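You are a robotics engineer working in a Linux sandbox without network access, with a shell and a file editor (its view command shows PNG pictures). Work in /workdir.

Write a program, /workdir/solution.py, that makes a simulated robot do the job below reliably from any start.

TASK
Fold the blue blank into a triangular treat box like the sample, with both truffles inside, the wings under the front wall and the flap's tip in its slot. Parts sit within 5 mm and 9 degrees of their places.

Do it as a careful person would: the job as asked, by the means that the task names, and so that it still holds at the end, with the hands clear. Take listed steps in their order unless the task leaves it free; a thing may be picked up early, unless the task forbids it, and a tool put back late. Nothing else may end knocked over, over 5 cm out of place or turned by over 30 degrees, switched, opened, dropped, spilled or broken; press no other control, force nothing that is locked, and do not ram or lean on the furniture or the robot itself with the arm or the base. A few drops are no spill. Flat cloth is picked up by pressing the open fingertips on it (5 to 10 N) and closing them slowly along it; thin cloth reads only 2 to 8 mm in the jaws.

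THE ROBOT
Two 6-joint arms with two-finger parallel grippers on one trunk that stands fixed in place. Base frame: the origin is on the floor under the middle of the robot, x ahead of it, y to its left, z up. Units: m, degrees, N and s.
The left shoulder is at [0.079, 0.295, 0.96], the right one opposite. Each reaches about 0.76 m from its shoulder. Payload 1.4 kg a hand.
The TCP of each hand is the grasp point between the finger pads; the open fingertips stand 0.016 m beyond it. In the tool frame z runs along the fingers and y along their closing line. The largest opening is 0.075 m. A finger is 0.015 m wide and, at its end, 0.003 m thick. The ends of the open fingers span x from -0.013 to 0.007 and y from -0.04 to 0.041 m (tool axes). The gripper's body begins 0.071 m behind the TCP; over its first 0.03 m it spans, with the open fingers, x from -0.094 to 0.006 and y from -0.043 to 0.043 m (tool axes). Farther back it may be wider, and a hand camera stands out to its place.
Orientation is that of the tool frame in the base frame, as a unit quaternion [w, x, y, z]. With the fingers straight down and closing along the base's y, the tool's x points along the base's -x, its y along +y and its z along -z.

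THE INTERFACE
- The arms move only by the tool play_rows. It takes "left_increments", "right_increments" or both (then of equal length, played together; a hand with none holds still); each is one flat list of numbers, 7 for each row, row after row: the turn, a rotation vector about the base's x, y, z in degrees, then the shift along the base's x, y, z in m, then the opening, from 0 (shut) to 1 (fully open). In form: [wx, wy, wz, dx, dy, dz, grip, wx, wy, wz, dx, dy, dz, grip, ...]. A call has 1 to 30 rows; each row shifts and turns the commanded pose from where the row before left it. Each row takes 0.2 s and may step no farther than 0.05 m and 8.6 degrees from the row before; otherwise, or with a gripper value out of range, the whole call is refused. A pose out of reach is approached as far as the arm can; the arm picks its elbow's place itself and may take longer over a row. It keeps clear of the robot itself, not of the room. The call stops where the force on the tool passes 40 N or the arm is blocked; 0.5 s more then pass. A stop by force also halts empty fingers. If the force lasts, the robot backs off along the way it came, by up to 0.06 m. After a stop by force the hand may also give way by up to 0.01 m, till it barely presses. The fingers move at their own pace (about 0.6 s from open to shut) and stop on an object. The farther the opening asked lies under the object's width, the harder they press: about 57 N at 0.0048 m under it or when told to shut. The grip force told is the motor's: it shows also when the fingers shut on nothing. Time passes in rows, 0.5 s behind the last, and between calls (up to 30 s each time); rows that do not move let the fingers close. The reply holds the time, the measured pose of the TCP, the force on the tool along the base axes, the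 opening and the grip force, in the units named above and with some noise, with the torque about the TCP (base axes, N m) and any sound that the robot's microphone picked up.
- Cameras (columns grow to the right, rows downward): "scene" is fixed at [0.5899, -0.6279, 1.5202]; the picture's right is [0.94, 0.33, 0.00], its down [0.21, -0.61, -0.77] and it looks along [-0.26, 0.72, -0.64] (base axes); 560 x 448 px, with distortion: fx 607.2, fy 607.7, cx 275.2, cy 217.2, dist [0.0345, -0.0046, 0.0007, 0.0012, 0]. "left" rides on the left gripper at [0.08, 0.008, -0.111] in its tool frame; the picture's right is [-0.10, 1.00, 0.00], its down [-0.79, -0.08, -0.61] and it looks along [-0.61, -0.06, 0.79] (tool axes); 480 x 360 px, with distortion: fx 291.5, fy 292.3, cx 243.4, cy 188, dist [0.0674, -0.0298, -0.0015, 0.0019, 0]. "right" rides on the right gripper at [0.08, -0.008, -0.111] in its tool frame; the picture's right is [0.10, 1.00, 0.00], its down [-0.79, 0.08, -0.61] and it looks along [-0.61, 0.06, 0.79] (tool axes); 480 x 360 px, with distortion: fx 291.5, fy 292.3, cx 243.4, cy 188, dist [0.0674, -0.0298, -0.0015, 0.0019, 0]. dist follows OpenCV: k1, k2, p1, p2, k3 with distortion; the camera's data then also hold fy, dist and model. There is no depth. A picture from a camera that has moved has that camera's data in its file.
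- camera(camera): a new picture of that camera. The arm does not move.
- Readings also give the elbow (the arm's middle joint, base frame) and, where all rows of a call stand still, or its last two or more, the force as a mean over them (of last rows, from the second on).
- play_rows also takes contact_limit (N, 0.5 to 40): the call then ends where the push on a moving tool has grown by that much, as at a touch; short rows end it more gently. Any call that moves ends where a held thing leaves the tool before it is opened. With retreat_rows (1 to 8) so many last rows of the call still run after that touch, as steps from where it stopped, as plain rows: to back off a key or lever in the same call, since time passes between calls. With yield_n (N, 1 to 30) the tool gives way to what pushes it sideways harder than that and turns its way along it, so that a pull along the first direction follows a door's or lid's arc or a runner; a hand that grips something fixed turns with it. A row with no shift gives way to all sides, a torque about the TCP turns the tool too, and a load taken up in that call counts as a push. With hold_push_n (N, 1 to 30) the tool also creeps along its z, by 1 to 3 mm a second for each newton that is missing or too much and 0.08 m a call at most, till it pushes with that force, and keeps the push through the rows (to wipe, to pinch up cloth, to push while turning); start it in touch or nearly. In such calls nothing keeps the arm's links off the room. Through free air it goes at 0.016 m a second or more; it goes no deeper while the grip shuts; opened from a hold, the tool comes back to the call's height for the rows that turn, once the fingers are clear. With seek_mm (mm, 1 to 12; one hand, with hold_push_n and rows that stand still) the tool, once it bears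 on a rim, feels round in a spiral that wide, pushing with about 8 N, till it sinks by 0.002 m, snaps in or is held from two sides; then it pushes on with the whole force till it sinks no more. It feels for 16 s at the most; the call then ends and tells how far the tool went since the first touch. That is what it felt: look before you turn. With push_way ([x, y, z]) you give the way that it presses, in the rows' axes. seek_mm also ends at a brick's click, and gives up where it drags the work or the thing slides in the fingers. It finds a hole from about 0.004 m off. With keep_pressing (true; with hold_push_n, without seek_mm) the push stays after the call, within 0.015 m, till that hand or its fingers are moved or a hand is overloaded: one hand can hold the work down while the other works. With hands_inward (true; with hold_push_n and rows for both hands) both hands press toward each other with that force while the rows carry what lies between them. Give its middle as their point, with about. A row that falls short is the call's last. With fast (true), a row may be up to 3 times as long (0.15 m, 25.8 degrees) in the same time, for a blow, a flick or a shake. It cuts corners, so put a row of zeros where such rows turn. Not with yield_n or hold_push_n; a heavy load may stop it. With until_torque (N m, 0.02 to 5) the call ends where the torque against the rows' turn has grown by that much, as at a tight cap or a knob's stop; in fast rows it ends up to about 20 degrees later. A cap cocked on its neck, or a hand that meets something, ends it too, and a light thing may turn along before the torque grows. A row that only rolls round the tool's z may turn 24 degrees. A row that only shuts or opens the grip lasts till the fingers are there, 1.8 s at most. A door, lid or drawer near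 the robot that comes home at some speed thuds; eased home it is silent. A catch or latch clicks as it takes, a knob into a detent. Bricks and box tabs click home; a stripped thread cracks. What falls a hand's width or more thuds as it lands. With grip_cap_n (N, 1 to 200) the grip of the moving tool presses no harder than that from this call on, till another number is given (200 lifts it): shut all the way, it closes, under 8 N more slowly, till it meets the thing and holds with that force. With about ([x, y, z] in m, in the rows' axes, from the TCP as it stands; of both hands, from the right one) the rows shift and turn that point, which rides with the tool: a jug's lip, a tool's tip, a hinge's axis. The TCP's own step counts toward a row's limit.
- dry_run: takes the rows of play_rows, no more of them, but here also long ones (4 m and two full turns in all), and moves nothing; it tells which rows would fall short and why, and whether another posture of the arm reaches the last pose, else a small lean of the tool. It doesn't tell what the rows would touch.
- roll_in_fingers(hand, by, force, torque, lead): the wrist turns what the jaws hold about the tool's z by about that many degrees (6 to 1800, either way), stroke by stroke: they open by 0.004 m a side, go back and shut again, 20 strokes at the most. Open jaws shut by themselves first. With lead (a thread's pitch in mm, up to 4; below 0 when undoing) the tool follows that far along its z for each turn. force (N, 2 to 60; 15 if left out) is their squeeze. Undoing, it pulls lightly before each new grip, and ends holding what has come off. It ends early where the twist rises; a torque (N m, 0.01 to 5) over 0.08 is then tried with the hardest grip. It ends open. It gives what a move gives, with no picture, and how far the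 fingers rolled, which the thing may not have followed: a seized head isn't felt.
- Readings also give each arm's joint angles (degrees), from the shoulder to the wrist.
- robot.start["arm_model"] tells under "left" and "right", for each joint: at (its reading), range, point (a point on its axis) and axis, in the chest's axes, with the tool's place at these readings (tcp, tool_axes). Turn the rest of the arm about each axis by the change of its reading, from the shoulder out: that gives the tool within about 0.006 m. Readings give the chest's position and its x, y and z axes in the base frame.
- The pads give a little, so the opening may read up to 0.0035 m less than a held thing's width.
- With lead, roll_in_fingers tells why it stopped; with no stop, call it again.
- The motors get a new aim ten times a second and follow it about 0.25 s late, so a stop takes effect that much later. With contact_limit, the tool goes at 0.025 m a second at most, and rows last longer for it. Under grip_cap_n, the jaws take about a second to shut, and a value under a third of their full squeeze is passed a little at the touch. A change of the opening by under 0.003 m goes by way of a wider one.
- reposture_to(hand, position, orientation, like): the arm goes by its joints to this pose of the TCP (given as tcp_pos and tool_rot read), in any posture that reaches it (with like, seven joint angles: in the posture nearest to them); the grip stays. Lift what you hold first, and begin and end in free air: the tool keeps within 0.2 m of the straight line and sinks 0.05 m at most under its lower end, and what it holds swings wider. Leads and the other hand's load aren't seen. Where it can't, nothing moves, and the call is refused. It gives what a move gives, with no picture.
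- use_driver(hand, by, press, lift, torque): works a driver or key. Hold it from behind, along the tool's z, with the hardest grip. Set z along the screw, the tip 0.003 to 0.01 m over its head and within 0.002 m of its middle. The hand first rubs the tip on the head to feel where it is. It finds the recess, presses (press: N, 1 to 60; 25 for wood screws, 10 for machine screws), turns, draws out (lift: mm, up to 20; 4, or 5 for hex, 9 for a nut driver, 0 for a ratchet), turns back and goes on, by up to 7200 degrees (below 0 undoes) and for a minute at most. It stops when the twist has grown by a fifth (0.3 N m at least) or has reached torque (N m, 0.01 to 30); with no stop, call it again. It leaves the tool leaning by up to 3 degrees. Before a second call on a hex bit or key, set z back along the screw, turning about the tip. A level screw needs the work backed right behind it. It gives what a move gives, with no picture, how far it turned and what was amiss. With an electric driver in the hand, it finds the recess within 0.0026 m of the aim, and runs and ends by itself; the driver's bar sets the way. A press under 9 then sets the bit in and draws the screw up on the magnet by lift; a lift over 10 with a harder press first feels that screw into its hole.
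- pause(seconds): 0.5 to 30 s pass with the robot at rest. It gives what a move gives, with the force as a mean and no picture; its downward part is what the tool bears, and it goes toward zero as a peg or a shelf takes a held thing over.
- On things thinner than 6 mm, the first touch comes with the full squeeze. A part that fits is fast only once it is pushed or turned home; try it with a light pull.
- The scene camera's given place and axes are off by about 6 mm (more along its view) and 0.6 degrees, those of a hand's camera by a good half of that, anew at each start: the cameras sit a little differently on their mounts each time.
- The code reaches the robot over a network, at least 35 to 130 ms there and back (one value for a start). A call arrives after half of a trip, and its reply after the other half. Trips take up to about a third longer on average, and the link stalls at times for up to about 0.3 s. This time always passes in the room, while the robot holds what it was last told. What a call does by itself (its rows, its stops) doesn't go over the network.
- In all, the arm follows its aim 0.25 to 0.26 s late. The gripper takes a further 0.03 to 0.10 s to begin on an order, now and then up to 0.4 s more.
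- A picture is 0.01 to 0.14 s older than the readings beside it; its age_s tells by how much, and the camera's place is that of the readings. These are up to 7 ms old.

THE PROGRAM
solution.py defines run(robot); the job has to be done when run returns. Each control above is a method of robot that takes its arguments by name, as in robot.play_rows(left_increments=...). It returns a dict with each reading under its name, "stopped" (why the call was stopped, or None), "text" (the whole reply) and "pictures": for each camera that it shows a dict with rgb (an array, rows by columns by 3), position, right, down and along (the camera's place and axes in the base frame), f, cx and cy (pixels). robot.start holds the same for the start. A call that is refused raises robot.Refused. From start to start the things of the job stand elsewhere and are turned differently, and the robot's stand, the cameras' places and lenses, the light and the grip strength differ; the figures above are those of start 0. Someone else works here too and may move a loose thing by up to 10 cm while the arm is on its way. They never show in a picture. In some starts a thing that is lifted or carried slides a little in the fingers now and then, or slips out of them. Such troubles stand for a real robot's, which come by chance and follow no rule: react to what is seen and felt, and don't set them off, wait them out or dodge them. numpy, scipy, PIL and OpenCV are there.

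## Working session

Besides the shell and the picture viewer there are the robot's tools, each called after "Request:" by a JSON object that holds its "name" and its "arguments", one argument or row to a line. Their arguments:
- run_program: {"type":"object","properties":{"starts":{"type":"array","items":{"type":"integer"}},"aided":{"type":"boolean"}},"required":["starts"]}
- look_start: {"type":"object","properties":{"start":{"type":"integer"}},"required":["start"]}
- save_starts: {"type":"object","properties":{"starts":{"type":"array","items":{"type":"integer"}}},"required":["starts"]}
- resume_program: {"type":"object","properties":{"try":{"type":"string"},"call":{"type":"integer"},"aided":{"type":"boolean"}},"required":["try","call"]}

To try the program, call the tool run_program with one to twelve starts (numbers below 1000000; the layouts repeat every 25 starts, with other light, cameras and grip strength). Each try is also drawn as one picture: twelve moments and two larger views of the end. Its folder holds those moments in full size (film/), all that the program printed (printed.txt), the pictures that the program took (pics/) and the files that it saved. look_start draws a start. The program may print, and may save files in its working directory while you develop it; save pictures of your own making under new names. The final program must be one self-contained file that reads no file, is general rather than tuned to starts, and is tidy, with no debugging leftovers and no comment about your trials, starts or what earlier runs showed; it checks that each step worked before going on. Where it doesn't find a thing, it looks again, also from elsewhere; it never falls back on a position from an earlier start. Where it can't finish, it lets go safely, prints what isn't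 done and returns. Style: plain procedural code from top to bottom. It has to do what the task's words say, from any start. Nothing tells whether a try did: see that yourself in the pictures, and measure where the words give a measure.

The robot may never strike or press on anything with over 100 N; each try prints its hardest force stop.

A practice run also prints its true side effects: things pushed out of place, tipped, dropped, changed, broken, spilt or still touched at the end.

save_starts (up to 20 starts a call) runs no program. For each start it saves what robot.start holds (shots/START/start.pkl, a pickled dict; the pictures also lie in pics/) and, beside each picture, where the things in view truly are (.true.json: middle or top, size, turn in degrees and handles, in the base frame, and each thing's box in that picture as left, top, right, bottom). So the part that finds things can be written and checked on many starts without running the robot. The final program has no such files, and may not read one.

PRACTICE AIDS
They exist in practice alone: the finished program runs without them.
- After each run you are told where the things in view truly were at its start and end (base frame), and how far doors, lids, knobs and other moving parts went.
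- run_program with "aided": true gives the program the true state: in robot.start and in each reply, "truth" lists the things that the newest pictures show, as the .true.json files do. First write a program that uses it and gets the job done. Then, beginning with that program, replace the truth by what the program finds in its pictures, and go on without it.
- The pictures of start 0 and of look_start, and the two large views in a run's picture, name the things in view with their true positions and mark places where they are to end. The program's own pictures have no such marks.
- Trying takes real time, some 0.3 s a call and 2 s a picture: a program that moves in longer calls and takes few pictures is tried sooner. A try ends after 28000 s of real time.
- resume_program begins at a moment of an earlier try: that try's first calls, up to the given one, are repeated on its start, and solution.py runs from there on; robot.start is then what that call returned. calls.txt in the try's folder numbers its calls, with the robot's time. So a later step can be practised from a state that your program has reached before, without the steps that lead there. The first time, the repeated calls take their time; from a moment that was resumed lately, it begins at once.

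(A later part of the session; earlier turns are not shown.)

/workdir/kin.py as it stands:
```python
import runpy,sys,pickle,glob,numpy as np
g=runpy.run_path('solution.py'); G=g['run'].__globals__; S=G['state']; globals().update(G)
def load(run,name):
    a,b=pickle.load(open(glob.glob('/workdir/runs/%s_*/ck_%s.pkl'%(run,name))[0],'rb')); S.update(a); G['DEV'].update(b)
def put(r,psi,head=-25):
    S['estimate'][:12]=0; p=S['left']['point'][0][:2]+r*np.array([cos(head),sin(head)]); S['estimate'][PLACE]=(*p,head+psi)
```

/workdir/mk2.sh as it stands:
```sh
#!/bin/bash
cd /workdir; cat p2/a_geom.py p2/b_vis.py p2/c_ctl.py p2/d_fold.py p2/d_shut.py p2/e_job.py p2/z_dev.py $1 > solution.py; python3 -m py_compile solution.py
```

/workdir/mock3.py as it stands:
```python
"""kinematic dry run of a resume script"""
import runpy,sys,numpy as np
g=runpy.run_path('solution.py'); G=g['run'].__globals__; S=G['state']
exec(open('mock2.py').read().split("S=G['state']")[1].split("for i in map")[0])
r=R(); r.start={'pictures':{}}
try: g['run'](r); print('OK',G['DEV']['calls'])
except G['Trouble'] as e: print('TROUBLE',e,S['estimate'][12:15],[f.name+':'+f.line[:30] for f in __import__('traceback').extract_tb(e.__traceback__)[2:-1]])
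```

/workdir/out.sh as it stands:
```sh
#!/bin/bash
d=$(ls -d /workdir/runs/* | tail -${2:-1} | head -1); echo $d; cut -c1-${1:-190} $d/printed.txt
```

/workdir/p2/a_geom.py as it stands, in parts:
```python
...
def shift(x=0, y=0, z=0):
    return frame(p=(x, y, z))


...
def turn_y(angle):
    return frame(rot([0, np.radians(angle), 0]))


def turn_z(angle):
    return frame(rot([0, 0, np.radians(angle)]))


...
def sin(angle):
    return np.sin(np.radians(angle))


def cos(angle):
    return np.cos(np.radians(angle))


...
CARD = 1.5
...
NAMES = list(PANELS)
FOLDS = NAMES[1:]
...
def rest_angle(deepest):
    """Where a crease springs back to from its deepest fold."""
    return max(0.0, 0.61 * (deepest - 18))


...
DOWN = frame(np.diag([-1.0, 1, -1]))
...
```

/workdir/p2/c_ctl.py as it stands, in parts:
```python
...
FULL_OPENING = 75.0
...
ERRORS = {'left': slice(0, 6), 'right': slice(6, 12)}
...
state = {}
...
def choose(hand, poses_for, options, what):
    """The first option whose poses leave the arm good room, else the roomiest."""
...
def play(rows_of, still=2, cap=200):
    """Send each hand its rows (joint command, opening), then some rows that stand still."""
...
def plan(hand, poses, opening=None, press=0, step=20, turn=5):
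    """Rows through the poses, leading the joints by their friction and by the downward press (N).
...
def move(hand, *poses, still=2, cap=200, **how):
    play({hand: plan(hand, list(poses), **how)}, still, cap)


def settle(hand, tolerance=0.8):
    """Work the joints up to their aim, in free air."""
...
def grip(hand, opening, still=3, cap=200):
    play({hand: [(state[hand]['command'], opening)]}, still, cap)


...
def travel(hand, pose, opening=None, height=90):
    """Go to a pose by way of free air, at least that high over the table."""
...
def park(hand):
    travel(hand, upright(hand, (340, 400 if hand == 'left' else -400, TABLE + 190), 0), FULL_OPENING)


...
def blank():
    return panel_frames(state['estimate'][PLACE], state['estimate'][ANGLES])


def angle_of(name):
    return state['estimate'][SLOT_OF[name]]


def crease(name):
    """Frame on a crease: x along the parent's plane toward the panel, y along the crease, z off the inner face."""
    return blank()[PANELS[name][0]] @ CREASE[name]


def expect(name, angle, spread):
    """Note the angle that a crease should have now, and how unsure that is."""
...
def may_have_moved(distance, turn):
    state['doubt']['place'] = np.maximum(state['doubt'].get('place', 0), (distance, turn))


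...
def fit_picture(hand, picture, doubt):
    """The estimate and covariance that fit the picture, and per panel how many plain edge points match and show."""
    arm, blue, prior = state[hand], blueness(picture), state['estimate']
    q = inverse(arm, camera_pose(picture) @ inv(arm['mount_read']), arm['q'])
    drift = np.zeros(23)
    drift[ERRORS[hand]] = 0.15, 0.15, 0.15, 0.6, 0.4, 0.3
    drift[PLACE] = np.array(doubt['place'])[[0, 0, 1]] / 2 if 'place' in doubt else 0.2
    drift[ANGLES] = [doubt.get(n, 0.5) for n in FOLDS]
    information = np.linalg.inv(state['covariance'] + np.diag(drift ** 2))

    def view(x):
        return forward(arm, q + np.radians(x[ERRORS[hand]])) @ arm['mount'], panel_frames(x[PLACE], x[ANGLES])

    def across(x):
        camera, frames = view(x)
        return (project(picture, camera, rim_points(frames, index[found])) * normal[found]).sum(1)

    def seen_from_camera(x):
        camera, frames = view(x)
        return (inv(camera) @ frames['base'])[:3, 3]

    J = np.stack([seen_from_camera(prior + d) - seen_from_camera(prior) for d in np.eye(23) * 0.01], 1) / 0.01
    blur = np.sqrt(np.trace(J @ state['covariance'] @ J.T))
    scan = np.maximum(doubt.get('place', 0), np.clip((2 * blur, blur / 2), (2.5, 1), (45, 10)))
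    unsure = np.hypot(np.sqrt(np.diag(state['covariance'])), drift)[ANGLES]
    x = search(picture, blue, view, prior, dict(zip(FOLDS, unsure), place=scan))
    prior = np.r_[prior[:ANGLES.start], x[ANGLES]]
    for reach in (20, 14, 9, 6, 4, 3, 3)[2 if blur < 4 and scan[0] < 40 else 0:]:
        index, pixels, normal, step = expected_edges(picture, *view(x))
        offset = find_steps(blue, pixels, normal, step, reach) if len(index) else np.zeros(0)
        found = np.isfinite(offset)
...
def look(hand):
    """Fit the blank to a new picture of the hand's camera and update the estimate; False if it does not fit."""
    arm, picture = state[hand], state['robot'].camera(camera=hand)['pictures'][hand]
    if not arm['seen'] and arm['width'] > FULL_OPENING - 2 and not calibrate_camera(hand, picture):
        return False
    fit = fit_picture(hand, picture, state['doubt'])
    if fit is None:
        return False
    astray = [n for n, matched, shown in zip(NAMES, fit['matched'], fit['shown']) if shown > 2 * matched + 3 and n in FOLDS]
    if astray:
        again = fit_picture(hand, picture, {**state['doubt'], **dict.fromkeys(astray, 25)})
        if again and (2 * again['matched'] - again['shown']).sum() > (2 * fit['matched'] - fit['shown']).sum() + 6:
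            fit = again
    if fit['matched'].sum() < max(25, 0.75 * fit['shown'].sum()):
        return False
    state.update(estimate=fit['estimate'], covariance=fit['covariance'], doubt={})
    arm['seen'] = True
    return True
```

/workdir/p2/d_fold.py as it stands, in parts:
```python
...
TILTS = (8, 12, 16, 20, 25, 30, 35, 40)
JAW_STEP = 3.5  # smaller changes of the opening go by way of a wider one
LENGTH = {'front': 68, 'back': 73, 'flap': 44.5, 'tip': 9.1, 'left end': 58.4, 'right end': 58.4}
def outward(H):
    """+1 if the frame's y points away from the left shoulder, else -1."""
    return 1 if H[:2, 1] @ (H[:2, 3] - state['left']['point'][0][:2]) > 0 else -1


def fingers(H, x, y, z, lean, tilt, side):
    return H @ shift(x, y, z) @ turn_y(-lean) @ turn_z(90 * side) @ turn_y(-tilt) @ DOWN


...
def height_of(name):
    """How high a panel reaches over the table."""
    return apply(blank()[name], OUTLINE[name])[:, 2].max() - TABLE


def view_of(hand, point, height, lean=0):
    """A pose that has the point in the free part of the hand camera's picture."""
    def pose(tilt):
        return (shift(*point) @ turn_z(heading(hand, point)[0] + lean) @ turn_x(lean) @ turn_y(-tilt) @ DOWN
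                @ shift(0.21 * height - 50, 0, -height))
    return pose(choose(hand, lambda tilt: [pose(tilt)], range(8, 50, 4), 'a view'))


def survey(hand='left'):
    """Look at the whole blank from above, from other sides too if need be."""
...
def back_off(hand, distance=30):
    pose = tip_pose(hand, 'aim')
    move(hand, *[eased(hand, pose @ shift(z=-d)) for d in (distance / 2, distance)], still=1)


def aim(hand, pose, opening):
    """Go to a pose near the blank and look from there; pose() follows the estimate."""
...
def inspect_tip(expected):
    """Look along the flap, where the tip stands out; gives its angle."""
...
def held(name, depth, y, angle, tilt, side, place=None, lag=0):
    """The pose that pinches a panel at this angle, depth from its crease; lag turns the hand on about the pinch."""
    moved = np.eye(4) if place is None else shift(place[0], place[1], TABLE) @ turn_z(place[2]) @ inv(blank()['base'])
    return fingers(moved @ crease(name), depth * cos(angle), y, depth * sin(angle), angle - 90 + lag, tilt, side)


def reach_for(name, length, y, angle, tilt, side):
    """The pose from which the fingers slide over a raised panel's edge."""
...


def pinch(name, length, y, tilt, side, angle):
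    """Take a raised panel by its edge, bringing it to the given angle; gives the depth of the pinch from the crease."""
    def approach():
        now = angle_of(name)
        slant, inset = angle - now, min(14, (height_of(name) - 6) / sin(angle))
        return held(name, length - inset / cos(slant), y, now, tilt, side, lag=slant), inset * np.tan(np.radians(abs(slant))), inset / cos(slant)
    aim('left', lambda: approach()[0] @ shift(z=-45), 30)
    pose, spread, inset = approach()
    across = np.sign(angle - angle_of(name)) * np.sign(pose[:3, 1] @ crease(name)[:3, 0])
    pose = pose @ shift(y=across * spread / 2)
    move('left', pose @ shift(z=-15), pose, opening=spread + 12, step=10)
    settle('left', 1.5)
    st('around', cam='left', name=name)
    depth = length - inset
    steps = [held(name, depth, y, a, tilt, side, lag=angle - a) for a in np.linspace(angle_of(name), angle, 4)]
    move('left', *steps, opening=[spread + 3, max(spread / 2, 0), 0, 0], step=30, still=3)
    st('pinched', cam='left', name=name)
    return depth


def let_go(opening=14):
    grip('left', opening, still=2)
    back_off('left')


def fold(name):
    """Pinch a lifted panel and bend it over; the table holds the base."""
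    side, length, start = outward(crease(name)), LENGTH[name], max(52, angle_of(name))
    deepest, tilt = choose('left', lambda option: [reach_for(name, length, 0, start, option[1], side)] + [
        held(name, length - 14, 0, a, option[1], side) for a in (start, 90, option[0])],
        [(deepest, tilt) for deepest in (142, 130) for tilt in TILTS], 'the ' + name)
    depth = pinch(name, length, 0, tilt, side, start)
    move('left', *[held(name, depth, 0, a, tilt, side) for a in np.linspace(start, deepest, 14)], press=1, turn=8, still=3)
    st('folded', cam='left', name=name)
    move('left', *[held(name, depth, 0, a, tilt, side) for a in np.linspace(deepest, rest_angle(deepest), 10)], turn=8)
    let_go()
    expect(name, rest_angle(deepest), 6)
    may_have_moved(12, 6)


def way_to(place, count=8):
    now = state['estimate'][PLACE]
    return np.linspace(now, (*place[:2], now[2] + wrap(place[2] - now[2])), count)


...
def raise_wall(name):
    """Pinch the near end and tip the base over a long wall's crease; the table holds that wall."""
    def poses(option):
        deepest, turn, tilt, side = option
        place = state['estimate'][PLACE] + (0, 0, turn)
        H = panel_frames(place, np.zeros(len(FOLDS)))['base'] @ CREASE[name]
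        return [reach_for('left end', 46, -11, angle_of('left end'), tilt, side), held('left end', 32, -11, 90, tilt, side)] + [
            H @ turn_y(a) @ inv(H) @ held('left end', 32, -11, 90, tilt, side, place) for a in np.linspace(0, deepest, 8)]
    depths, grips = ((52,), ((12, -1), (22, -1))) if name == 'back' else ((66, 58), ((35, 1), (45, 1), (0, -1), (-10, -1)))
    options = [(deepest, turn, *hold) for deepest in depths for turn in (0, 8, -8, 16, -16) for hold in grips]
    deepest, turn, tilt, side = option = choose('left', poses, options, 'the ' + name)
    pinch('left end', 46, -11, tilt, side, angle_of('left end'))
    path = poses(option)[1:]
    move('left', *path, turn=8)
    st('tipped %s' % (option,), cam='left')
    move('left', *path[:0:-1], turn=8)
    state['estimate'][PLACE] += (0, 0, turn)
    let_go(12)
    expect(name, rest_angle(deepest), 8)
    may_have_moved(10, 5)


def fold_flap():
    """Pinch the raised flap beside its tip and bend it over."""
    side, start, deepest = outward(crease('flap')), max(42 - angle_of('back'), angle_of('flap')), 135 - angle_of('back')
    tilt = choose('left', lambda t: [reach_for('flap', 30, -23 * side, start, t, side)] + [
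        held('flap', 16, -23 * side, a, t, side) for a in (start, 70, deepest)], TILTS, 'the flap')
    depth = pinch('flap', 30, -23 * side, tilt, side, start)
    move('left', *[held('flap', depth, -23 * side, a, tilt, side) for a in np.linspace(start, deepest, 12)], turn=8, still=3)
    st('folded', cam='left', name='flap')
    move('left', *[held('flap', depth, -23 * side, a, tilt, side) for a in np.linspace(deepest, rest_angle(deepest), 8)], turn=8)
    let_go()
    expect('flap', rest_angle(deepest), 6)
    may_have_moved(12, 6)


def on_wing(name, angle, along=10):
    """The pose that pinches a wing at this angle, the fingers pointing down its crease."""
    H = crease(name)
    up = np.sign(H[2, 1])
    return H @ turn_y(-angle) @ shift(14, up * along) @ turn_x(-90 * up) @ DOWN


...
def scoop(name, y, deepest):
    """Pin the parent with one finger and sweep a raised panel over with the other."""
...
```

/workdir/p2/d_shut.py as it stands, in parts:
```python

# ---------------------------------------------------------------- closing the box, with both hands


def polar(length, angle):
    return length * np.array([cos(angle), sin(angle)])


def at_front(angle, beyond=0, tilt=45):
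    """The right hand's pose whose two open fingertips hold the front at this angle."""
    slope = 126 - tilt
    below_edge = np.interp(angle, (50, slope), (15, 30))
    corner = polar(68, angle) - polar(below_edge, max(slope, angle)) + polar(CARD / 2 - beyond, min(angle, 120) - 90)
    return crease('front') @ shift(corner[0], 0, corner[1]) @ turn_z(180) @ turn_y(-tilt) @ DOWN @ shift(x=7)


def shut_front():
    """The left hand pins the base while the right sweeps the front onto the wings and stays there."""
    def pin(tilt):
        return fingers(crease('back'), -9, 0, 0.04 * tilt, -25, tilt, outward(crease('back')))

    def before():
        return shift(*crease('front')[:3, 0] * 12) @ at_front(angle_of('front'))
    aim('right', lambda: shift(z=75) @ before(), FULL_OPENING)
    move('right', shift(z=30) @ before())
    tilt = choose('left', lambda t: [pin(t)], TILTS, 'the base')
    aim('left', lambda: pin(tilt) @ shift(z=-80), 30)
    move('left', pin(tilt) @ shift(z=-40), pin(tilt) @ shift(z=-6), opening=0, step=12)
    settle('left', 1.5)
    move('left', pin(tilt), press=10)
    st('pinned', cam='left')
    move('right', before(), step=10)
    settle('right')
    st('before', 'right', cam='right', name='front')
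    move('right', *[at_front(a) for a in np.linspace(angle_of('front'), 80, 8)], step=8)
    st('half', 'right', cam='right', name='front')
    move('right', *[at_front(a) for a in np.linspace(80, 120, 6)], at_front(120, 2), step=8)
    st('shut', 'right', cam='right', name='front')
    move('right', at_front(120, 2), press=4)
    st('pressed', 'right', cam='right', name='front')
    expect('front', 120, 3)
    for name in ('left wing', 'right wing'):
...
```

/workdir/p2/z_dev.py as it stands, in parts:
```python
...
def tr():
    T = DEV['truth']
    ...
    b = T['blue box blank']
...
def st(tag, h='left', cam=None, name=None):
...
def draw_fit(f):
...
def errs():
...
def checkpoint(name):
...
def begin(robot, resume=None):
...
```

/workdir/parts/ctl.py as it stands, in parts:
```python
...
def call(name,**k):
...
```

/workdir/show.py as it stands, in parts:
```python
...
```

View /workdir/a.png

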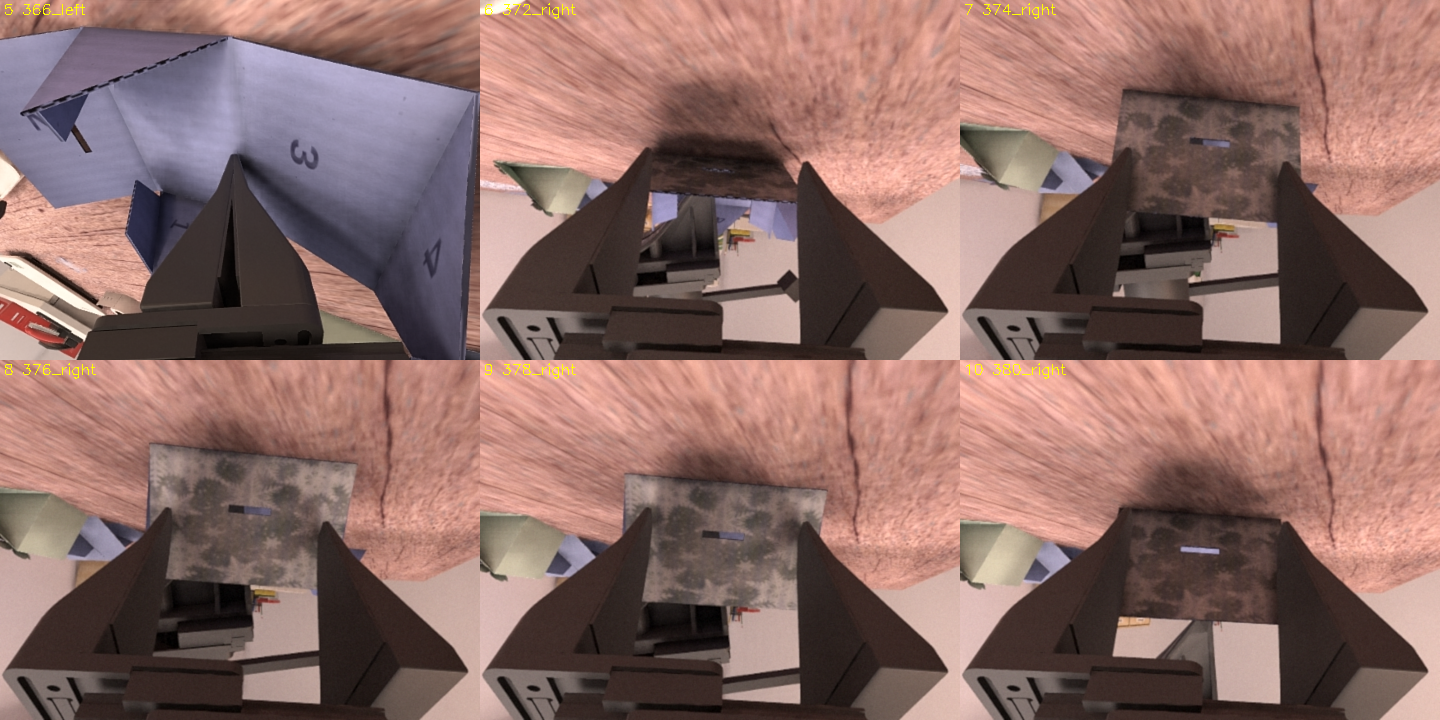

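```bash
cd /workdir
python - <<'E'
s=open('p2/d_fold.py').read()
a=s.index('def fold_flap'); b=s.index('def on_wing')
s=s[:a]+s[b:]
s=s.replace("def pinch(name, length, y, tilt, side, angle):","def pinch(name, length, y, tilt, side, angle, overlap=14):")
s=s.replace("min(14, (height_of(name) - 6) / sin(angle))","min(overlap, (length * sin(now) - 6) / sin(angle))")
a=s.index('def fold(name)'); b=s.index('def way_to')
s=s[:a]+'''def fold(name, depths):
    """Pinch a lifted panel and bend it over; the table holds the base. The back is taken over the flap's corner."""
    side, start = outward(crease(name)), max(52 if 'end' in name else 44, angle_of(name))
    length, y, overlap = (92, -33 * side, 28) if name == 'back' else (LENGTH[name], 0, 14)
    deepest, tilt = choose('left', lambda option: [reach_for(name, length, y, start, option[1], side)] + [
        held(name, length - overlap, y, a, option[1], side) for a in (start, 90, option[0])],
        [(deepest, tilt) for deepest in depths for tilt in TILTS], 'the ' + name)
    depth = pinch(name, length, y, tilt, side, start, overlap)
    move('left', *[held(name, depth, y, a, tilt, side) for a in np.linspace(start, deepest, 14)], press=1, turn=8, still=3)
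    st('folded', cam='left', name=name)
    move('left', *[held(name, depth, y, a, tilt, side) for a in np.linspace(deepest, rest_angle(deepest), 10)], turn=8)
    let_go(14, overlap + 16)
    expect(name, rest_angle(deepest), 6)
    may_have_moved(12, 6)


'''+s[b:]
s=s.replace('''def let_go(opening=14):
    grip('left', opening, still=2)
    back_off('left')''','''def let_go(opening, distance=30):
    grip('left', opening, still=2)
    back_off('left', distance)''')
open('p2/d_fold.py','w').write(s)
open('p2/d_shut.py','w').write('''

# ---------------------------------------------------------------- closing the box, with both hands
# The right hand's two fingertips push the front, the left hand pushes the back against them.

RIDGE = 72.2  # from the back's crease
PROP = 36  # where the left hand's lower finger bears on the back


def polar(length, angle):
    return length * np.array([cos(angle), sin(angle)])


def at_front(angle, beyond=0, tilt=45):
    """The right hand's pose whose two open fingertips hold the front at this angle."""
    x, z = polar(68, angle) - polar(30, max(126 - tilt, angle)) + polar(CARD / 2, angle - 90)
    return crease('front') @ shift(x - beyond, 0, z) @ turn_z(180) @ turn_y(-tilt) @ DOWN @ shift(x=7)


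def at_back(angle, tilt, beyond=0, lean=60, opening=0):
    """The left hand's pose whose lower finger holds the back at this angle; the hand leans outward."""
    x, z = polar(PROP, angle) + polar(CARD / 2 + 3 * max(0, cos(angle - 30)), angle - 90) - polar(opening / 2, -lean)
    return fingers(crease('back'), x - beyond, 0, z, -lean, tilt, outward(crease('back')))


def flap_sweep(first, last):
    """Lean and opening with which the left hand's upper finger holds the flap at angles from first to last."""
    keys = []
    for angle in np.linspace(first, last, 25):
        x, z = polar(RIDGE - PROP, 120) + polar(22, 120 + angle) + polar(CARD / 2, 30 + angle) - polar(CARD / 2, 30)
        keys.append((angle, np.degrees(np.arctan2(z, -x)), np.hypot(x, z)))
    return np.array(keys)


def shut_walls():
    def right():
        return at_front(angle_of('front'), -8)

    def left(tilt):
        return at_back(angle_of('back'), tilt, -10)
    tilt = choose('left', lambda t: [left(t) @ shift(z=-40), left(t), at_back(120, t, 0, 60, 58), at_back(120, t, 0, 25, 32)], TILTS, 'the back')
    aim('right', lambda: shift(z=85) @ right(), FULL_OPENING)
    move('right', right())
    aim('left', lambda: shift(z=50) @ left(tilt) @ shift(z=-30), 30)
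    move('left', left(tilt) @ shift(z=-15), left(tilt), opening=0)
    settle('left', 1.5)
    settle('right', 1.5)
    st('before', cam='left', name='back')
    for shares in (np.linspace(0, 0.5, 6), np.linspace(0.6, 1, 5)):
        fronts, backs = (angle_of(n) + (120 - angle_of(n)) * shares for n in ('front', 'back'))
        play({'right': plan('right', [at_front(a, 2 * t * t) for a, t in zip(fronts, shares)], step=30),
              'left': plan('left', [at_back(a, tilt, 2 * t * t) for a, t in zip(backs, shares)], step=30)}, still=3)
        st('pushed', 'right', cam='right', name='front')
        st('pushed', 'left', cam='left', name='back')
    for name, angle in (('front', 120), ('back', 120), ('left wing', 90), ('right wing', 90)):
        expect(name, angle, 3)
    return tilt


def shut_flap(tilt):
    keys = flap_sweep(0, 120)
    widths = np.linspace(0, keys[0, 2], 8)[1:]
    move('left', *[at_back(120, tilt, 2, 61, w) for w in widths], opening=widths)
    st('spread', cam='left', name='back')
    move('left', *[at_back(120, tilt, 2, lean, keys[0, 2]) for lean in np.linspace(60, 45, 4)])
    st('tilted', cam='left', name='back')
    widths = np.arange(keys[0, 2], keys[-1, 2] - 5, -JAW_STEP)[1:]
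    leans = np.interp(widths, keys[::-1, 2], keys[::-1, 1])
    for part in np.array_split(np.arange(len(widths)), 4):
        move('left', *[at_back(120, tilt, 2, leans[k], widths[k]) for k in part], opening=widths[part], cap=8, still=3)
        st('flap', cam='right', name='back')
    move('left', at_back(120, tilt, 0, 25, 50), opening=50, still=3)
    st('open', cam='right', name='back')
    back_off('left', 50)
    st('left gone', cam='right', name='back')
    back_off('right', 30)
    st('right gone', cam='right', name='back')
''')
E
cat > e19.py <<'E'
def run(robot):
    begin(robot, ('051', 'tip1'))
    scoop('tip', 0, 178); inspect_tip(95)
    expect('tip', 95, 1)
    raise_wall('front'); survey()
    fold('front', (115,)); survey()
    checkpoint('front2')
    fold('back', (112,)); survey()
    checkpoint('back2')
    park('left')
    survey('right')
    travel('right', view_of('right', blank()['base'][:3, 3], 85, 22)); look('right')
    checkpoint('seen')
    tilt = shut_walls()
    checkpoint('walls')
    shut_flap(tilt)
E
./mk2.sh e19.py; python mock3.py
```

```text
tip:8 tip:25 front:(66,0,35,1) a view:8 front:(115,20) a view:8 back:(112,16) a view:8 a view:24 a view:36 back:20 OK 296
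```

Request:
{"name": "resume_program", "arguments": {
  "try": "runs/051_start3",
  "call": 247,
  "aided": true
}}

```text
start 3: the program ran to its end; ended at 563 s after 108 calls; force stops 0; side effects: wedge front is still touched; wedge does not stay where it was left; picture: runs/056_start3/film.png
truly, at the start (base frame, m): blue box blank middle [0.49, 0.089, 0.751], turned 5.0 degrees; gold truffle middle [0.424, -0.15, 0.764], turned -84.0 degrees; gold truffle middle [0.43, -0.208, 0.764], turned -84.0 degrees; ruler middle [0.42, -0.58, 0.751], turned -10.0 degrees; finished sample box middle [0.481, 0.365, 0.782], turned -120.0 degrees; blue box blank tip middle [0.476, 0.244, 0.751], turned to 0.0 degrees (shut 90.0, open 0.0); kitchen scale tare button middle [0.604, -0.615, 0.769], slid to -0.0 (shut 0.0, open 0.002); blue box blank flap middle [0.479, 0.213, 0.751], turned to 0.0 degrees (shut 120.0, open 0.0); long blue card offcut middle [0.611, 0.371, 0.75], its own corners [[0.585, 0.423, 0.75], [0.61, 0.332, 0.75], [0.636, 0.356, 0.75], [0.636, 0.356, 0.75]], 100% lying open; blue box blank back middle [0.484, 0.16, 0.751], turned to 0.0 degrees (shut 120.0, open 0.0); kitchen scale middle [0.69, -0.56, 0.759], turned -90.0 degrees; blue box blank left end middle [0.421, 0.083, 0.751], turned to 0.0 degrees (shut 90.0, open 0.0); truffle dish middle [0.427, -0.179, 0.754], turned -84.0 degrees
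truly, at the end (base frame, m): blue box blank middle [0.48, 0.059, 0.759], turned -34.0 degrees; gold truffle middle [0.424, -0.15, 0.764], turned -84.0 degrees; gold truffle middle [0.43, -0.208, 0.764], turned -84.0 degrees; blue box blank front middle [0.455, 0.022, 0.799], turned to 59.2 degrees (shut 120.0, open 0.0); blue box blank left wing middle [0.438, 0.072, 0.792], turned to 73.0 degrees (shut 90.0, open 0.0); blue box blank right wing middle [0.508, 0.025, 0.792], turned to 69.0 degrees (shut 90.0, open 0.0); blue box blank left end middle [0.44, 0.092, 0.777], turned to 85.3 degrees (shut 90.0, open 0.0); blue box blank right end middle [0.525, 0.034, 0.777], turned to 85.3 degrees (shut 90.0, open 0.0); blue box blank back middle [0.519, 0.117, 0.754], turned to 18.8 degrees (shut 120.0, open 0.0); blue box blank flap middle [0.548, 0.161, 0.759], turned to 0.5 degrees (shut 120.0, open 0.0); blue box blank tip middle [0.562, 0.183, 0.766], turned to 95.9 degrees (shut 90.0, open 0.0); truffle dish middle [0.427, -0.179, 0.754], turned -84.0 degrees; base of the mint box middle [0.673, 0.093, 0.774], turned to -0.0 degrees (shut 0.0, open 19.0); right side of the mint box middle [0.677, 0.058, 0.766], turned to 0.0 degrees (shut 0.0, open 19.0); front of the mint box middle [0.696, 0.071, 0.78], turned to -0.0 degrees (shut 0.0, open 19.0); right front gusset of the mint box middle [0.697, 0.045, 0.767], turned to 0.0 degrees (shut 0.0, open -90.0)
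truly, parts that move: blue box blank tip turns from 90 (shut) to 0 (open) degrees: 0 at the start, 0 to 172 on the way, 95.9 at the end; kitchen scale tare button slides from 0 (shut) to 2 (open) mm: -0 at the start, -0 to -0 on the way, -0 at the end; blue box blank flap turns from 120 (shut) to 0 (open) degrees: 0 at the start, -0.3 to 0.6 on the way, 0.5 at the end; blue box blank back turns from 120 (shut) to 0 (open) degrees: 0 at the start, 0 to 20.1 on the way, 18.8 at the end; blue box blank left end turns from 90 (shut) to 0 (open) degrees: 0 at the start, 0 to 90.9 on the way, 85.3 at the end; back base flap of the blue box turns from 90 (shut) to 0 (open) degrees: -0.1 at the start, -0.1 to -0.1 on the way, -0.1 at the end; blue box blank right end turns from 90 (shut) to 0 (open) degrees: 91.5 at the start, 85.1 to 91.5 on the way, 85.3 at the end; base of the mint box turns from 0 (shut) to 19 (open) degrees: -0 at the start, -0 to -0 on the way, -0 at the end
0.4  -2.9] tip [37.7  0.4 37. ] T 484 77 -25 front=41
  folded 290 w 0.6 f 40.4 F [-4.6  0.7  2.6] tip [-25.5   0.7  49.9] T 486 79 -25 t2 front=112 Rend=85 Lend=85 Rwing=87 Lwing=87
Ll 295 True 88/98 b2.6  j [-3.   6.1  0.2] [483  81 -25] T 482 72 -25 front=56 Rwing=69 Lwing=73 ERR Rend+6 Lend+4
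CHECKPOINT front2 295
Ll 297 True 116/126 b3.6  j [ 1.4 -0.3 -0.5] [482  81 -25] T 482 72 -25  ERR Rend+5 Lend+4
  around 301 w 24.6 f 0.1 F [ 3.3  1.  -2.9] tip [61.5 33.6 15.3] T 476 50 -27 t2 back=19
  pinched 303 w 0.0 f 37.7 F [ 8.8  1.7 -3. ] tip [42.1 33.1 41.4] T 471 44 -33 
  folded 305 w 0.0 f 38.1 F [-5.3  5.8 -0.2] tip [-26.8  36.3  54.1] T 471 44 -33 
Ll 310 False 21/82 b2.5 x2 j [0. 0. 0.] [482  81 -25] T 471 44 -33  ERR back+39 Rend+5 Lend+4
Ll 312 True 129/138 b2.9  j [-1.7 29.2 -1.3] [472  54 -33] T 471 44 -33  ERR Rend+4 Lend+4
CHECKPOINT back2 312
Lr 315 True 115/134 b33.5 x2 j [-8.2 15.3 -0.9] [470  47 -33] T 471 44 -33  ERR Lend+4
Lr 317 False 40/136 b2.6 x2 j [0. 0. 0.] [470  47 -33] T 471 44 -33  ERR Lend+4
CHECKPOINT seen 317
Lr 319 True 95/100 b3.8  j [-0.1  1.2  2. ] [472  49 -33] T 471 44 -33  
Ll 322 True 89/92 b3.1  j [ 0.8  1.4 -0.3] [472  49 -33] T 471 44 -33  
  before 331 w 0.0 f 39.5 F [3.  0.9 0. ] tip [45.1  0.7  7.7] T 470 43 -34 t11 tip=96
  pushed 333 w 75.0 f 0.1 F [-4.5 -4.3  0.5] tip [ 9.5  0.4 32.4] T 480 54 -34 t14 
  pushed 334 w 0.0 f 39.1 F [ 9.7  2.7 -3.1] tip [13.4 -0.1 30.1] T 480 54 -34 t14 
  pushed 336 w 75.0 f 0.0 F [-4.7 -3.6  2.3] tip [-13.4  -0.2  29.4] T 489 67 -34 t18 
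  pushed 337 w 0.0 f 39.1 F [ 7.4  1.5 -4.1] tip [-22.3   0.4  28.7] T 489 67 -34 t18 
CHECKPOINT walls 337
  spread 339 w 58.4 f 0.1 F [ 7.8  0.8 -2.8] tip [-32.5  -0.4  52.5] T 489 68 -34 t16 front=59
  tilted 341 w 58.4 f 0.1 F [ 8.1  0.6 -1. ] tip [-35.5  -1.5  52.8] T 490 66 -34 t11 front=61
  flap 343 w 52.0 f 0.1 F [ 4.7 -0.3 -1. ] tip [-35.2  -2.6  48.7] T 490 65 -34 t6 front=66
  flap 345 w 45.6 f 0.1 F [ 4.3 -1.  -2.3] tip [-34.4  -2.3  41.9] T 488 63 -34 t1 front=72
  flap 347 w 37.6 f 0.0 F [ 6.1 -0.8 -1.5] tip [-34.1  -2.3  38.5] T 490 66 -34 t2 front=69
  flap 349 w 34.6 f 0.1 F [ 2.5 -0.5 -0.9] tip [-30.7  -0.6  34.8] T 494 71 -34 t3 front=63
  open 351 w 50.2 f 0.1 F [ 0.9 -0.1 -2.7] tip [-32.9   0.4  37.4] T 480 52 -34 t2 front=85
  left gone 353 w 50.4 f 0.1 F [ 6.4 -2.4 -1. ] tip [-20.9  19.   83.3] T 480 59 -34 t19 front=62
  right gone 355 w 50.4 f 0.0 F [ 5.2 -2.4 -2.4] tip [-21.1  20.   83.4] T 480 59 -34 t14 front=59
```

```bash
cd /workdir && ./out.sh 170 | head -42
```

```text
/workdir/runs/056_start3
Ll 249 True 93/98 b3.5  j [ 1.8 -1.8 -1.3] [483  88 -24] T 483 78 -25 back=20 tip=66 Rend=92 Lend=90 Rwing=69 Lwing=73 ERR tip+29
  pinned 28 reach 178 255 w 31.6 f 0.0 F [ 2.6 -0.4 12.7] tip [-17.7   1.9 -37.4] 
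  scooped 257 w 21.6 f 0.1 F [-2.3 -1.4 10.2] tip [-22.3   2.3 -35.4] T 482 78 -24 t20 tip=172
Ll 261 True 92/93 b2.4  j [1.3 2.2 0.1] [482  87 -24] T 481 78 -24 tip=97 
Ll 262 True 90/90 b2.5  j [-0.2  0.2  0.1] [482  86 -24] T 481 78 -24  
Ll 264 True 77/79 b3.3  j [1.  0.3 1.3] [482  86 -24] T 481 78 -24  
  around 269 w 12.4 f 0.1 F [-3.7  0.  -0.9] tip [  1.5 -11.2  31.4] T 481 78 -24 
  pinched 271 w 0.4 f 50.6 F [ 0.9 -1.2 -0.4] tip [  1.8 -11.3  31.5] T 481 77 -25 
  tipped (66, 0, 35, 1) 273 w 0.4 f 51.3 F [-5.3  7.5  1.3] tip [-51.2 -50.4  57.6] T 470 53 -26 t65 front=64 Lend=91
Ll 278 True 95/95 b2.9  j [-1.4  0.7  0.6] [482  86 -24] T 482 77 -25 front=31 Lend=89 
Ll 280 True 92/94 b2.9  j [ 0.1 -1.7 -1.5] [482  86 -24] T 482 77 -25  
  around 286 w 15.2 f 0.0 F [ 2.8 -3.8 -1.1] tip [47.4 -0.6 26.3] T 482 77 -24 front=29
  pinched 288 w 0.6 f 39.9 F [  5.4 -10.4  -2.9] tip [37.7  0.4 37. ] T 484 77 -25 front=41
  folded 290 w 0.6 f 40.4 F [-4.6  0.7  2.6] tip [-25.5   0.7  49.9] T 486 79 -25 t2 front=112 Rend=85 Lend=85 Rwing=87 Lwing=87
Ll 295 True 88/98 b2.6  j [-3.   6.1  0.2] [483  81 -25] T 482 72 -25 front=56 Rwing=69 Lwing=73 ERR Rend+6 Lend+4
CHECKPOINT front2 295
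Ll 297 True 116/126 b3.6  j [ 1.4 -0.3 -0.5] [482  81 -25] T 482 72 -25  ERR Rend+5 Lend+4
  around 301 w 24.6 f 0.1 F [ 3.3  1.  -2.9] tip [61.5 33.6 15.3] T 476 50 -27 t2 back=19
  pinched 303 w 0.0 f 37.7 F [ 8.8  1.7 -3. ] tip [42.1 33.1 41.4] T 471 44 -33 
  folded 305 w 0.0 f 38.1 F [-5.3  5.8 -0.2] tip [-26.8  36.3  54.1] T 471 44 -33 
Ll 310 False 21/82 b2.5 x2 j [0. 0. 0.] [482  81 -25] T 471 44 -33  ERR back+39 Rend+5 Lend+4
Ll 312 True 129/138 b2.9  j [-1.7 29.2 -1.3] [472  54 -33] T 471 44 -33  ERR Rend+4 Lend+4
CHECKPOINT back2 312
Lr 315 True 115/134 b33.5 x2 j [-8.2 15.3 -0.9] [470  47 -33] T 471 44 -33  ERR Lend+4
Lr 317 False 40/136 b2.6 x2 j [0. 0. 0.] [470  47 -33] T 471 44 -33  ERR Lend+4
CHECKPOINT seen 317
Lr 319 True 95/100 b3.8  j [-0.1  1.2  2. ] [472  49 -33] T 471 44 -33  
Ll 322 True 89/92 b3.1  j [ 0.8  1.4 -0.3] [472  49 -33] T 471 44 -33  
  before 331 w 0.0 f 39.5 F [3.  0.9 0. ] tip [45.1  0.7  7.7] T 470 43 -34 t11 tip=96
  pushed 333 w 75.0 f 0.1 F [-4.5 -4.3  0.5] tip [ 9.5  0.4 32.4] T 480 54 -34 t14 
  pushed 334 w 0.0 f 39.1 F [ 9.7  2.7 -3.1] tip [13.4 -0.1 30.1] T 480 54 -34 t14 
  pushed 336 w 75.0 f 0.0 F [-4.7 -3.6  2.3] tip [-13.4  -0.2  29.4] T 489 67 -34 t18 
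  pushed 337 w 0.0 f 39.1 F [ 7.4  1.5 -4.1] tip [-22.3   0.4  28.7] T 489 67 -34 t18 
CHECKPOINT walls 337
  spread 339 w 58.4 f 0.1 F [ 7.8  0.8 -2.8] tip [-32.5  -0.4  52.5] T 489 68 -34 t16 front=59
  tilted 341 w 58.4 f 0.1 F [ 8.1  0.6 -1. ] tip [-35.5  -1.5  52.8] T 490 66 -34 t11 front=61
  flap 343 w 52.0 f 0.1 F [ 4.7 -0.3 -1. ] tip [-35.2  -2.6  48.7] T 490 65 -34 t6 front=66
  flap 345 w 45.6 f 0.1 F [ 4.3 -1.  -2.3] tip [-34.4  -2.3  41.9] T 488 63 -34 t1 front=72
  flap 347 w 37.6 f 0.0 F [ 6.1 -0.8 -1.5] tip [-34.1  -2.3  38.5] T 490 66 -34 t2 front=69
  flap 349 w 34.6 f 0.1 F [ 2.5 -0.5 -0.9] tip [-30.7  -0.6  34.8] T 494 71 -34 t3 front=63
  open 351 w 50.2 f 0.1 F [ 0.9 -0.1 -2.7] tip [-32.9   0.4  37.4] T 480 52 -34 t2 front=85
```

```bash
cd /workdir; python show.py 056 | cut -c1-420; python - <<'E'
import cv2,numpy as np,glob
r='runs/056_start3/'
p=sorted(glob.glob(r+'pics/*.png'),key=lambda x:int(x.split('/')[-1].split('_')[0]))
ims=[cv2.imread(r+'fit_297.jpg'),cv2.resize(cv2.imread(p[16]),(960,720)),cv2.imread(r+'fit_317.jpg')]
cv2.imwrite('a.png',cv2.resize(np.hstack(ims),None,fx=.55,fy=.55,interpolation=cv2.INTER_AREA))
E
```

```text
runs/056_start3 0:296_left 1:298_left 2:306_left 3:311_left 4:312_left 5:314_left 6:319_left 7:321_left 8:323_left 9:329_left 10:331_left 11:337_left 12:339_left 13:342_left 14:347_left 15:349_left 16:353_left 17:355_left 18:357_left 19:363_left 20:365_left 21:368_right 22:370_right 23:373_right 24:376_left 25:385_left 26:387_right 27:388_left 28:390_right 29:391_left 30:393_left 31:395_left 32:398_right 33:400_right
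```

View /workdir/a.png

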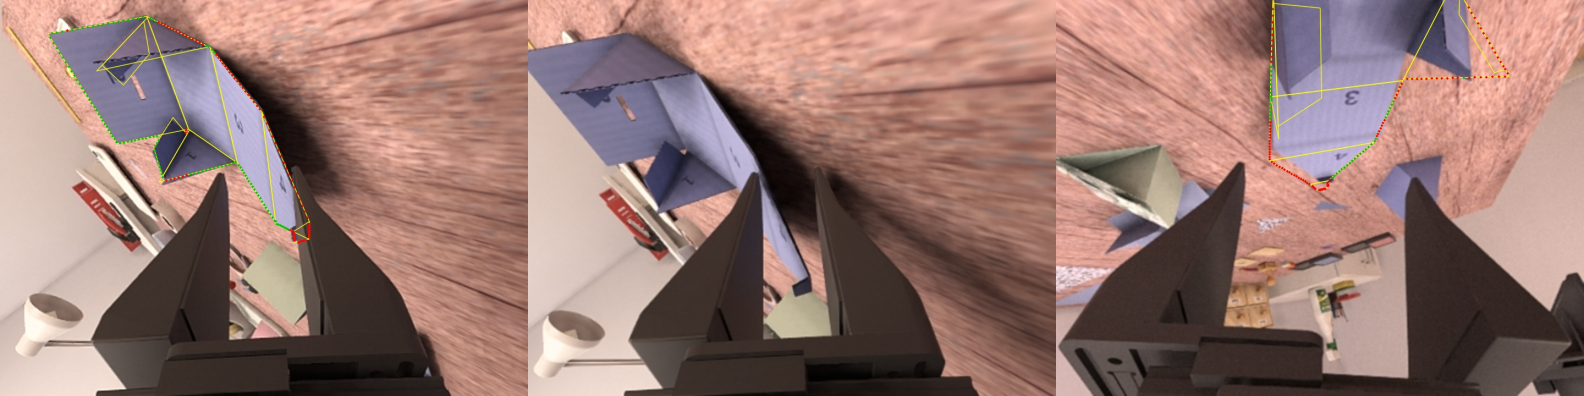

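```bash
cd /workdir && python - <<'E'
s=open('p2/d_fold.py').read()
s=s.replace("length, y, overlap = (92, -33 * side, 28) if name == 'back' else (LENGTH[name], 0, 14)","length, y, overlap = (116, 36 * side, 49) if name == 'back' else (LENGTH[name], 0, 14)")
s=s.replace("start = outward(crease(name)), max(52 if 'end' in name else 44, angle_of(name))","start = outward(crease(name)), max(52 if 'end' in name else 42, angle_of(name))")
s=s.replace("aim('left', lambda: approach()[0] @ shift(z=-45), 30)","aim('left', lambda: approach()[0] @ shift(z=-31 - overlap), max(30, approach()[1] + 16))")
s=s.replace("move('left', pose @ shift(z=-15), pose, opening=spread + 12, step=10)","move('left', pose @ shift(z=-1 - overlap), pose, opening=spread + 12, step=10)")
s=s.replace("depths, grips = ((52,), ((12, -1), (22, -1))) if name == 'back' else ((66, 58), ((35, 1), (45, 1), (0, -1), (-10, -1)))","grips = ((12, -1), (22, -1)) if name == 'back' else ((35, 1), (45, 1), (0, -1), (-10, -1))")
s=s.replace("for deepest in depths for turn in (0, 8,","for deepest in (66, 58) for turn in (0, 8,")
s=s.replace('''    expect(name, rest_angle(deepest), 6)
    may_have_moved(12, 6)


def way_to''','''    expect(name, rest_angle(deepest), 6)
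    state['doubt'].update({'left end': 4, 'right end': 4})
    may_have_moved(12, 6)


def way_to''')
open('p2/d_fold.py','w').write(s)
s=open('p2/c_ctl.py').read()
s=s.replace("drift[ERRORS[hand]] = 0.15, 0.15, 0.15, 0.6, 0.4, 0.3","drift[ERRORS[hand]] = np.array([0.15, 0.15, 0.15, 0.6, 0.4, 0.3]) * doubt.get('arm', 1)")
s=s.replace("blur = np.sqrt(np.trace(J @ state['covariance'] @ J.T))","blur = np.sqrt(np.trace(J @ state['covariance'] @ J.T)) + 2 * (doubt.get('arm', 1) - 1)")
a=s.index("    fit = fit_picture(hand, picture, state['doubt'])"); b=s.index("    state.update(estimate=fit['estimate']")
s=s[:a]+'''    for doubt in (state['doubt'], {**state['doubt'], 'arm': 5}):
        fit = fit_picture(hand, picture, doubt)
        if fit is None:
            continue
        astray = [n for n, matched, shown in zip(NAMES, fit['matched'], fit['shown']) if shown > 2 * matched + 3 and n in FOLDS]
        again = astray and fit_picture(hand, picture, {**doubt, **dict.fromkeys(astray, 25)})
        if again and (2 * again['matched'] - again['shown']).sum() > (2 * fit['matched'] - fit['shown']).sum() + 6:
            fit = again
        if fit['matched'].sum() >= max(25, 0.75 * fit['shown'].sum()):
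            break
    else:
        return False
'''+s[b:]
open('p2/c_ctl.py','w').write(s)
E
cat > e19.py <<'E'
def run(robot):
    begin(robot, ('056', 'front2'))
    state['doubt'].update({'left end': 4, 'right end': 4})
    fold('back', (112,)); survey()
    checkpoint('back2')
    if angle_of('back') < 45: return
    park('left')
    survey('right')
    travel('right', view_of('right', blank()['base'][:3, 3], 85, 22)); look('right')
    checkpoint('seen')
    tilt = shut_walls()
    checkpoint('walls')
    shut_flap(tilt)
E
./mk2.sh e19.py; python mock3.py
cat > relook.py <<'E'
# relook.py run call... : refit saved looks offline
from kin import *
import gzip,time
ims=[]
for c in sys.argv[2:]:
    f=glob.glob('runs/%s_*/look_%03d.pkl'%(sys.argv[1],int(c)))[0]
    hand,before,pic,truth=pickle.load(gzip.open(f)); S.clear(); S.update(before); G['DEV']['truth']=truth; G['DEV']['shown']={}
    class R:
        def camera(s,camera): return {'pictures':pic}
    S['robot']=R(); t=time.time(); ok=G['_look'](hand); fits=S.pop('fits',[])
    print(c,ok,['%d/%d'%(f['matched'].sum(),f['shown'].sum()) for f in fits],'%.1fs'%(time.time()-t),S['estimate'][12:],tr(),'ERR',errs())
    if fits: ims.append(draw_fit(([f for f in fits if f['x'] is S['estimate']] or fits)[-1]))
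if ims: cv2.imwrite('a.png',cv2.resize(np.hstack(ims),None,fx=min(1,1.7/len(ims)),fy=min(1,1.7/len(ims)),interpolation=cv2.INTER_AREA))
E
python relook.py 056 317 310 315
```

```text
back:(112,30) a view:8 a view:24 a view:36 back:20 OK 321
317 True ['32/141', '40/136', '119/121'] 1.1s [471.4  48.5 -32.9  57.   18.2  -1.5  95.3  89.3  88.6  74.   81.1] T 471 44 -33 front=56 back=18 tip=97 Rend=86 Lend=85 Rwing=69 Lwing=73 ERR 
310 True ['22/88', '21/82', '103/105'] 1.2s [481.   74.9 -31.1  55.5  20.7  -1.8  95.   90.2  89.5  74.   80.9] T 471 44 -33 front=56 back=18 tip=97 Rend=86 Lend=85 Rwing=69 Lwing=73 ERR Rend+4 Lend+4
315 True ['115/134', '115/134'] 0.6s [469.6  47.2 -33.5  57.   18.4  -1.3  95.1  89.3  89.2  74.   80.9] T 471 44 -33 front=56 back=18 tip=97 Rend=86 Lend=85 Rwing=69 Lwing=73 ERR Lend+4
```

Request:
{"name": "resume_program", "arguments": {
  "try": "runs/056_start3",
  "call": 295,
  "aided": true
}}

```text
start 3: the program ran to its end; ended at 504 s after 16 calls; force stops 0; side effects: none; picture: runs/057_start3/film.png
truly, at the start (base frame, m): blue box blank middle [0.49, 0.089, 0.751], turned 5.0 degrees; gold truffle middle [0.424, -0.15, 0.764], turned -84.0 degrees; gold truffle middle [0.43, -0.208, 0.764], turned -84.0 degrees; ruler middle [0.42, -0.58, 0.751], turned -10.0 degrees; finished sample box middle [0.481, 0.365, 0.782], turned -120.0 degrees; blue box blank tip middle [0.476, 0.244, 0.751], turned to 0.0 degrees (shut 90.0, open 0.0); kitchen scale tare button middle [0.604, -0.615, 0.769], slid to -0.0 (shut 0.0, open 0.002); blue box blank flap middle [0.479, 0.213, 0.751], turned to 0.0 degrees (shut 120.0, open 0.0); long blue card offcut middle [0.611, 0.371, 0.75], its own corners [[0.585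, 0.423, 0.75], [0.61, 0.332, 0.75], [0.636, 0.356, 0.75], [0.636, 0.356, 0.75]], 100% lying open; blue box blank back middle [0.484, 0.16, 0.751], turned to 0.0 degrees (shut 120.0, open 0.0); kitchen scale middle [0.69, -0.56, 0.759], turned -90.0 degrees; blue box blank left end middle [0.421, 0.083, 0.751], turned to 0.0 degrees (shut 90.0, open 0.0); truffle dish middle [0.427, -0.179, 0.754], turned -84.0 degrees
truly, at the end (base frame, m): blue box blank middle [0.463, 0.036, 0.751], turned -28.0 degrees; gold truffle middle [0.43, -0.208, 0.764], turned -84.0 degrees; blue box blank right wing middle [0.491, -0.002, 0.78], turned to 68.9 degrees (shut 90.0, open 0.0); blue box blank right end middle [0.509, 0.012, 0.77], turned to 85.7 degrees (shut 90.0, open 0.0); blue box blank back middle [0.495, 0.096, 0.764], turned to 21.5 degrees (shut 120.0, open 0.0); blue box blank tip middle [0.523, 0.149, 0.817], turned to 36.4 degrees (shut 90.0, open 0.0); blue box blank flap middle [0.516, 0.135, 0.791], turned to 32.1 degrees (shut 120.0, open 0.0); blue box blank left wing middle [0.416, 0.038, 0.78], turned to 73.0 degrees (shut 90.0, open 0.0); blue box blank left end middle [0.418, 0.06, 0.77], turned to 85.2 degrees (shut 90.0, open 0.0); blue box blank front middle [0.438, -0.012, 0.779], turned to 56.0 degrees (shut 120.0, open 0.0); base of the mint box middle [0.673, 0.093, 0.774], turned to -0.0 degrees (shut 0.0, open 19.0); front of the mint box middle [0.696, 0.071, 0.78], turned to -0.0 degrees (shut 0.0, open 19.0); right front gusset of the mint box middle [0.697, 0.045, 0.767], turned to 0.0 degrees (shut 0.0, open -90.0); lid flap of the mint box middle [0.709, 0.066, 0.77], turned to -0.0 degrees (shut 0.0, open 130.0); ruler middle [0.42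, -0.58, 0.751], turned -10.0 degrees; taped front base flap of the blue box middle [0.699, 0.161, 0.77], turned to 0.1 degrees (shut 90.0, open 0.0)
truly, parts that move: blue box blank tip turns from 90 (shut) to 0 (open) degrees: 0 at the start, 0 to 172 on the way, 36.4 at the end; kitchen scale tare button slides from 0 (shut) to 2 (open) mm: -0 at the start, -0 to -0 on the way, -0 at the end; blue box blank flap turns from 120 (shut) to 0 (open) degrees: 0 at the start, -0.3 to 78.6 on the way, 32.1 at the end; blue box blank back turns from 120 (shut) to 0 (open) degrees: 0 at the start, 0 to 31.9 on the way, 21.5 at the end; blue box blank left end turns from 90 (shut) to 0 (open) degrees: 0 at the start, 0 to 90.9 on the way, 85.2 at the end; back base flap of the blue box turns from 90 (shut) to 0 (open) degrees: -0.1 at the start, -0.1 to -0.1 on the way, -0.1 at the end; blue box blank right end turns from 90 (shut) to 0 (open) degrees: 91.5 at the start, 85.1 to 91.5 on the way, 85.7 at the end; base of the mint box turns from 0 (shut) to 19 (open) degrees: -0 at the start, -0 to -0 on the way, -0 at the end
Ll 297 True 99/99 b3.5  j [ 0.1  0.4 -0.4] [483  80 -25] T 482 72 -25  ERR Lend+5
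  around 302 w 32.6 f 0.1 F [-0.7 -0.3  3.5] tip [ 66.9 -36.   13.7] T 466 58 -36 t1 
  pinched 304 w 1.2 f 7.8 F [ 9.4  1.9 -2.7] tip [ 44.1 -35.3  39.2] T 465 42 -31 t5 flap=20 tip=10
  folded 306 w 1.2 f 7.6 F [-5.9  4.2  0.9] tip [-29.1 -32.   57.1] T 449 -8 -23 t7 back=32 flap=79
Ll 311 True 100/118 b10.6 x2 j [-0.3 33.2  0.8] [480  71 -28] T 463 36 -28 back=22 flap=32 tip=36 ERR flap-14 tip+40 Rend+4 Lend+5
CHECKPOINT back2 311
```

```bash
cd /workdir && python show.py 057 3 1.1 0 1 2
```

```text
(no output)
```

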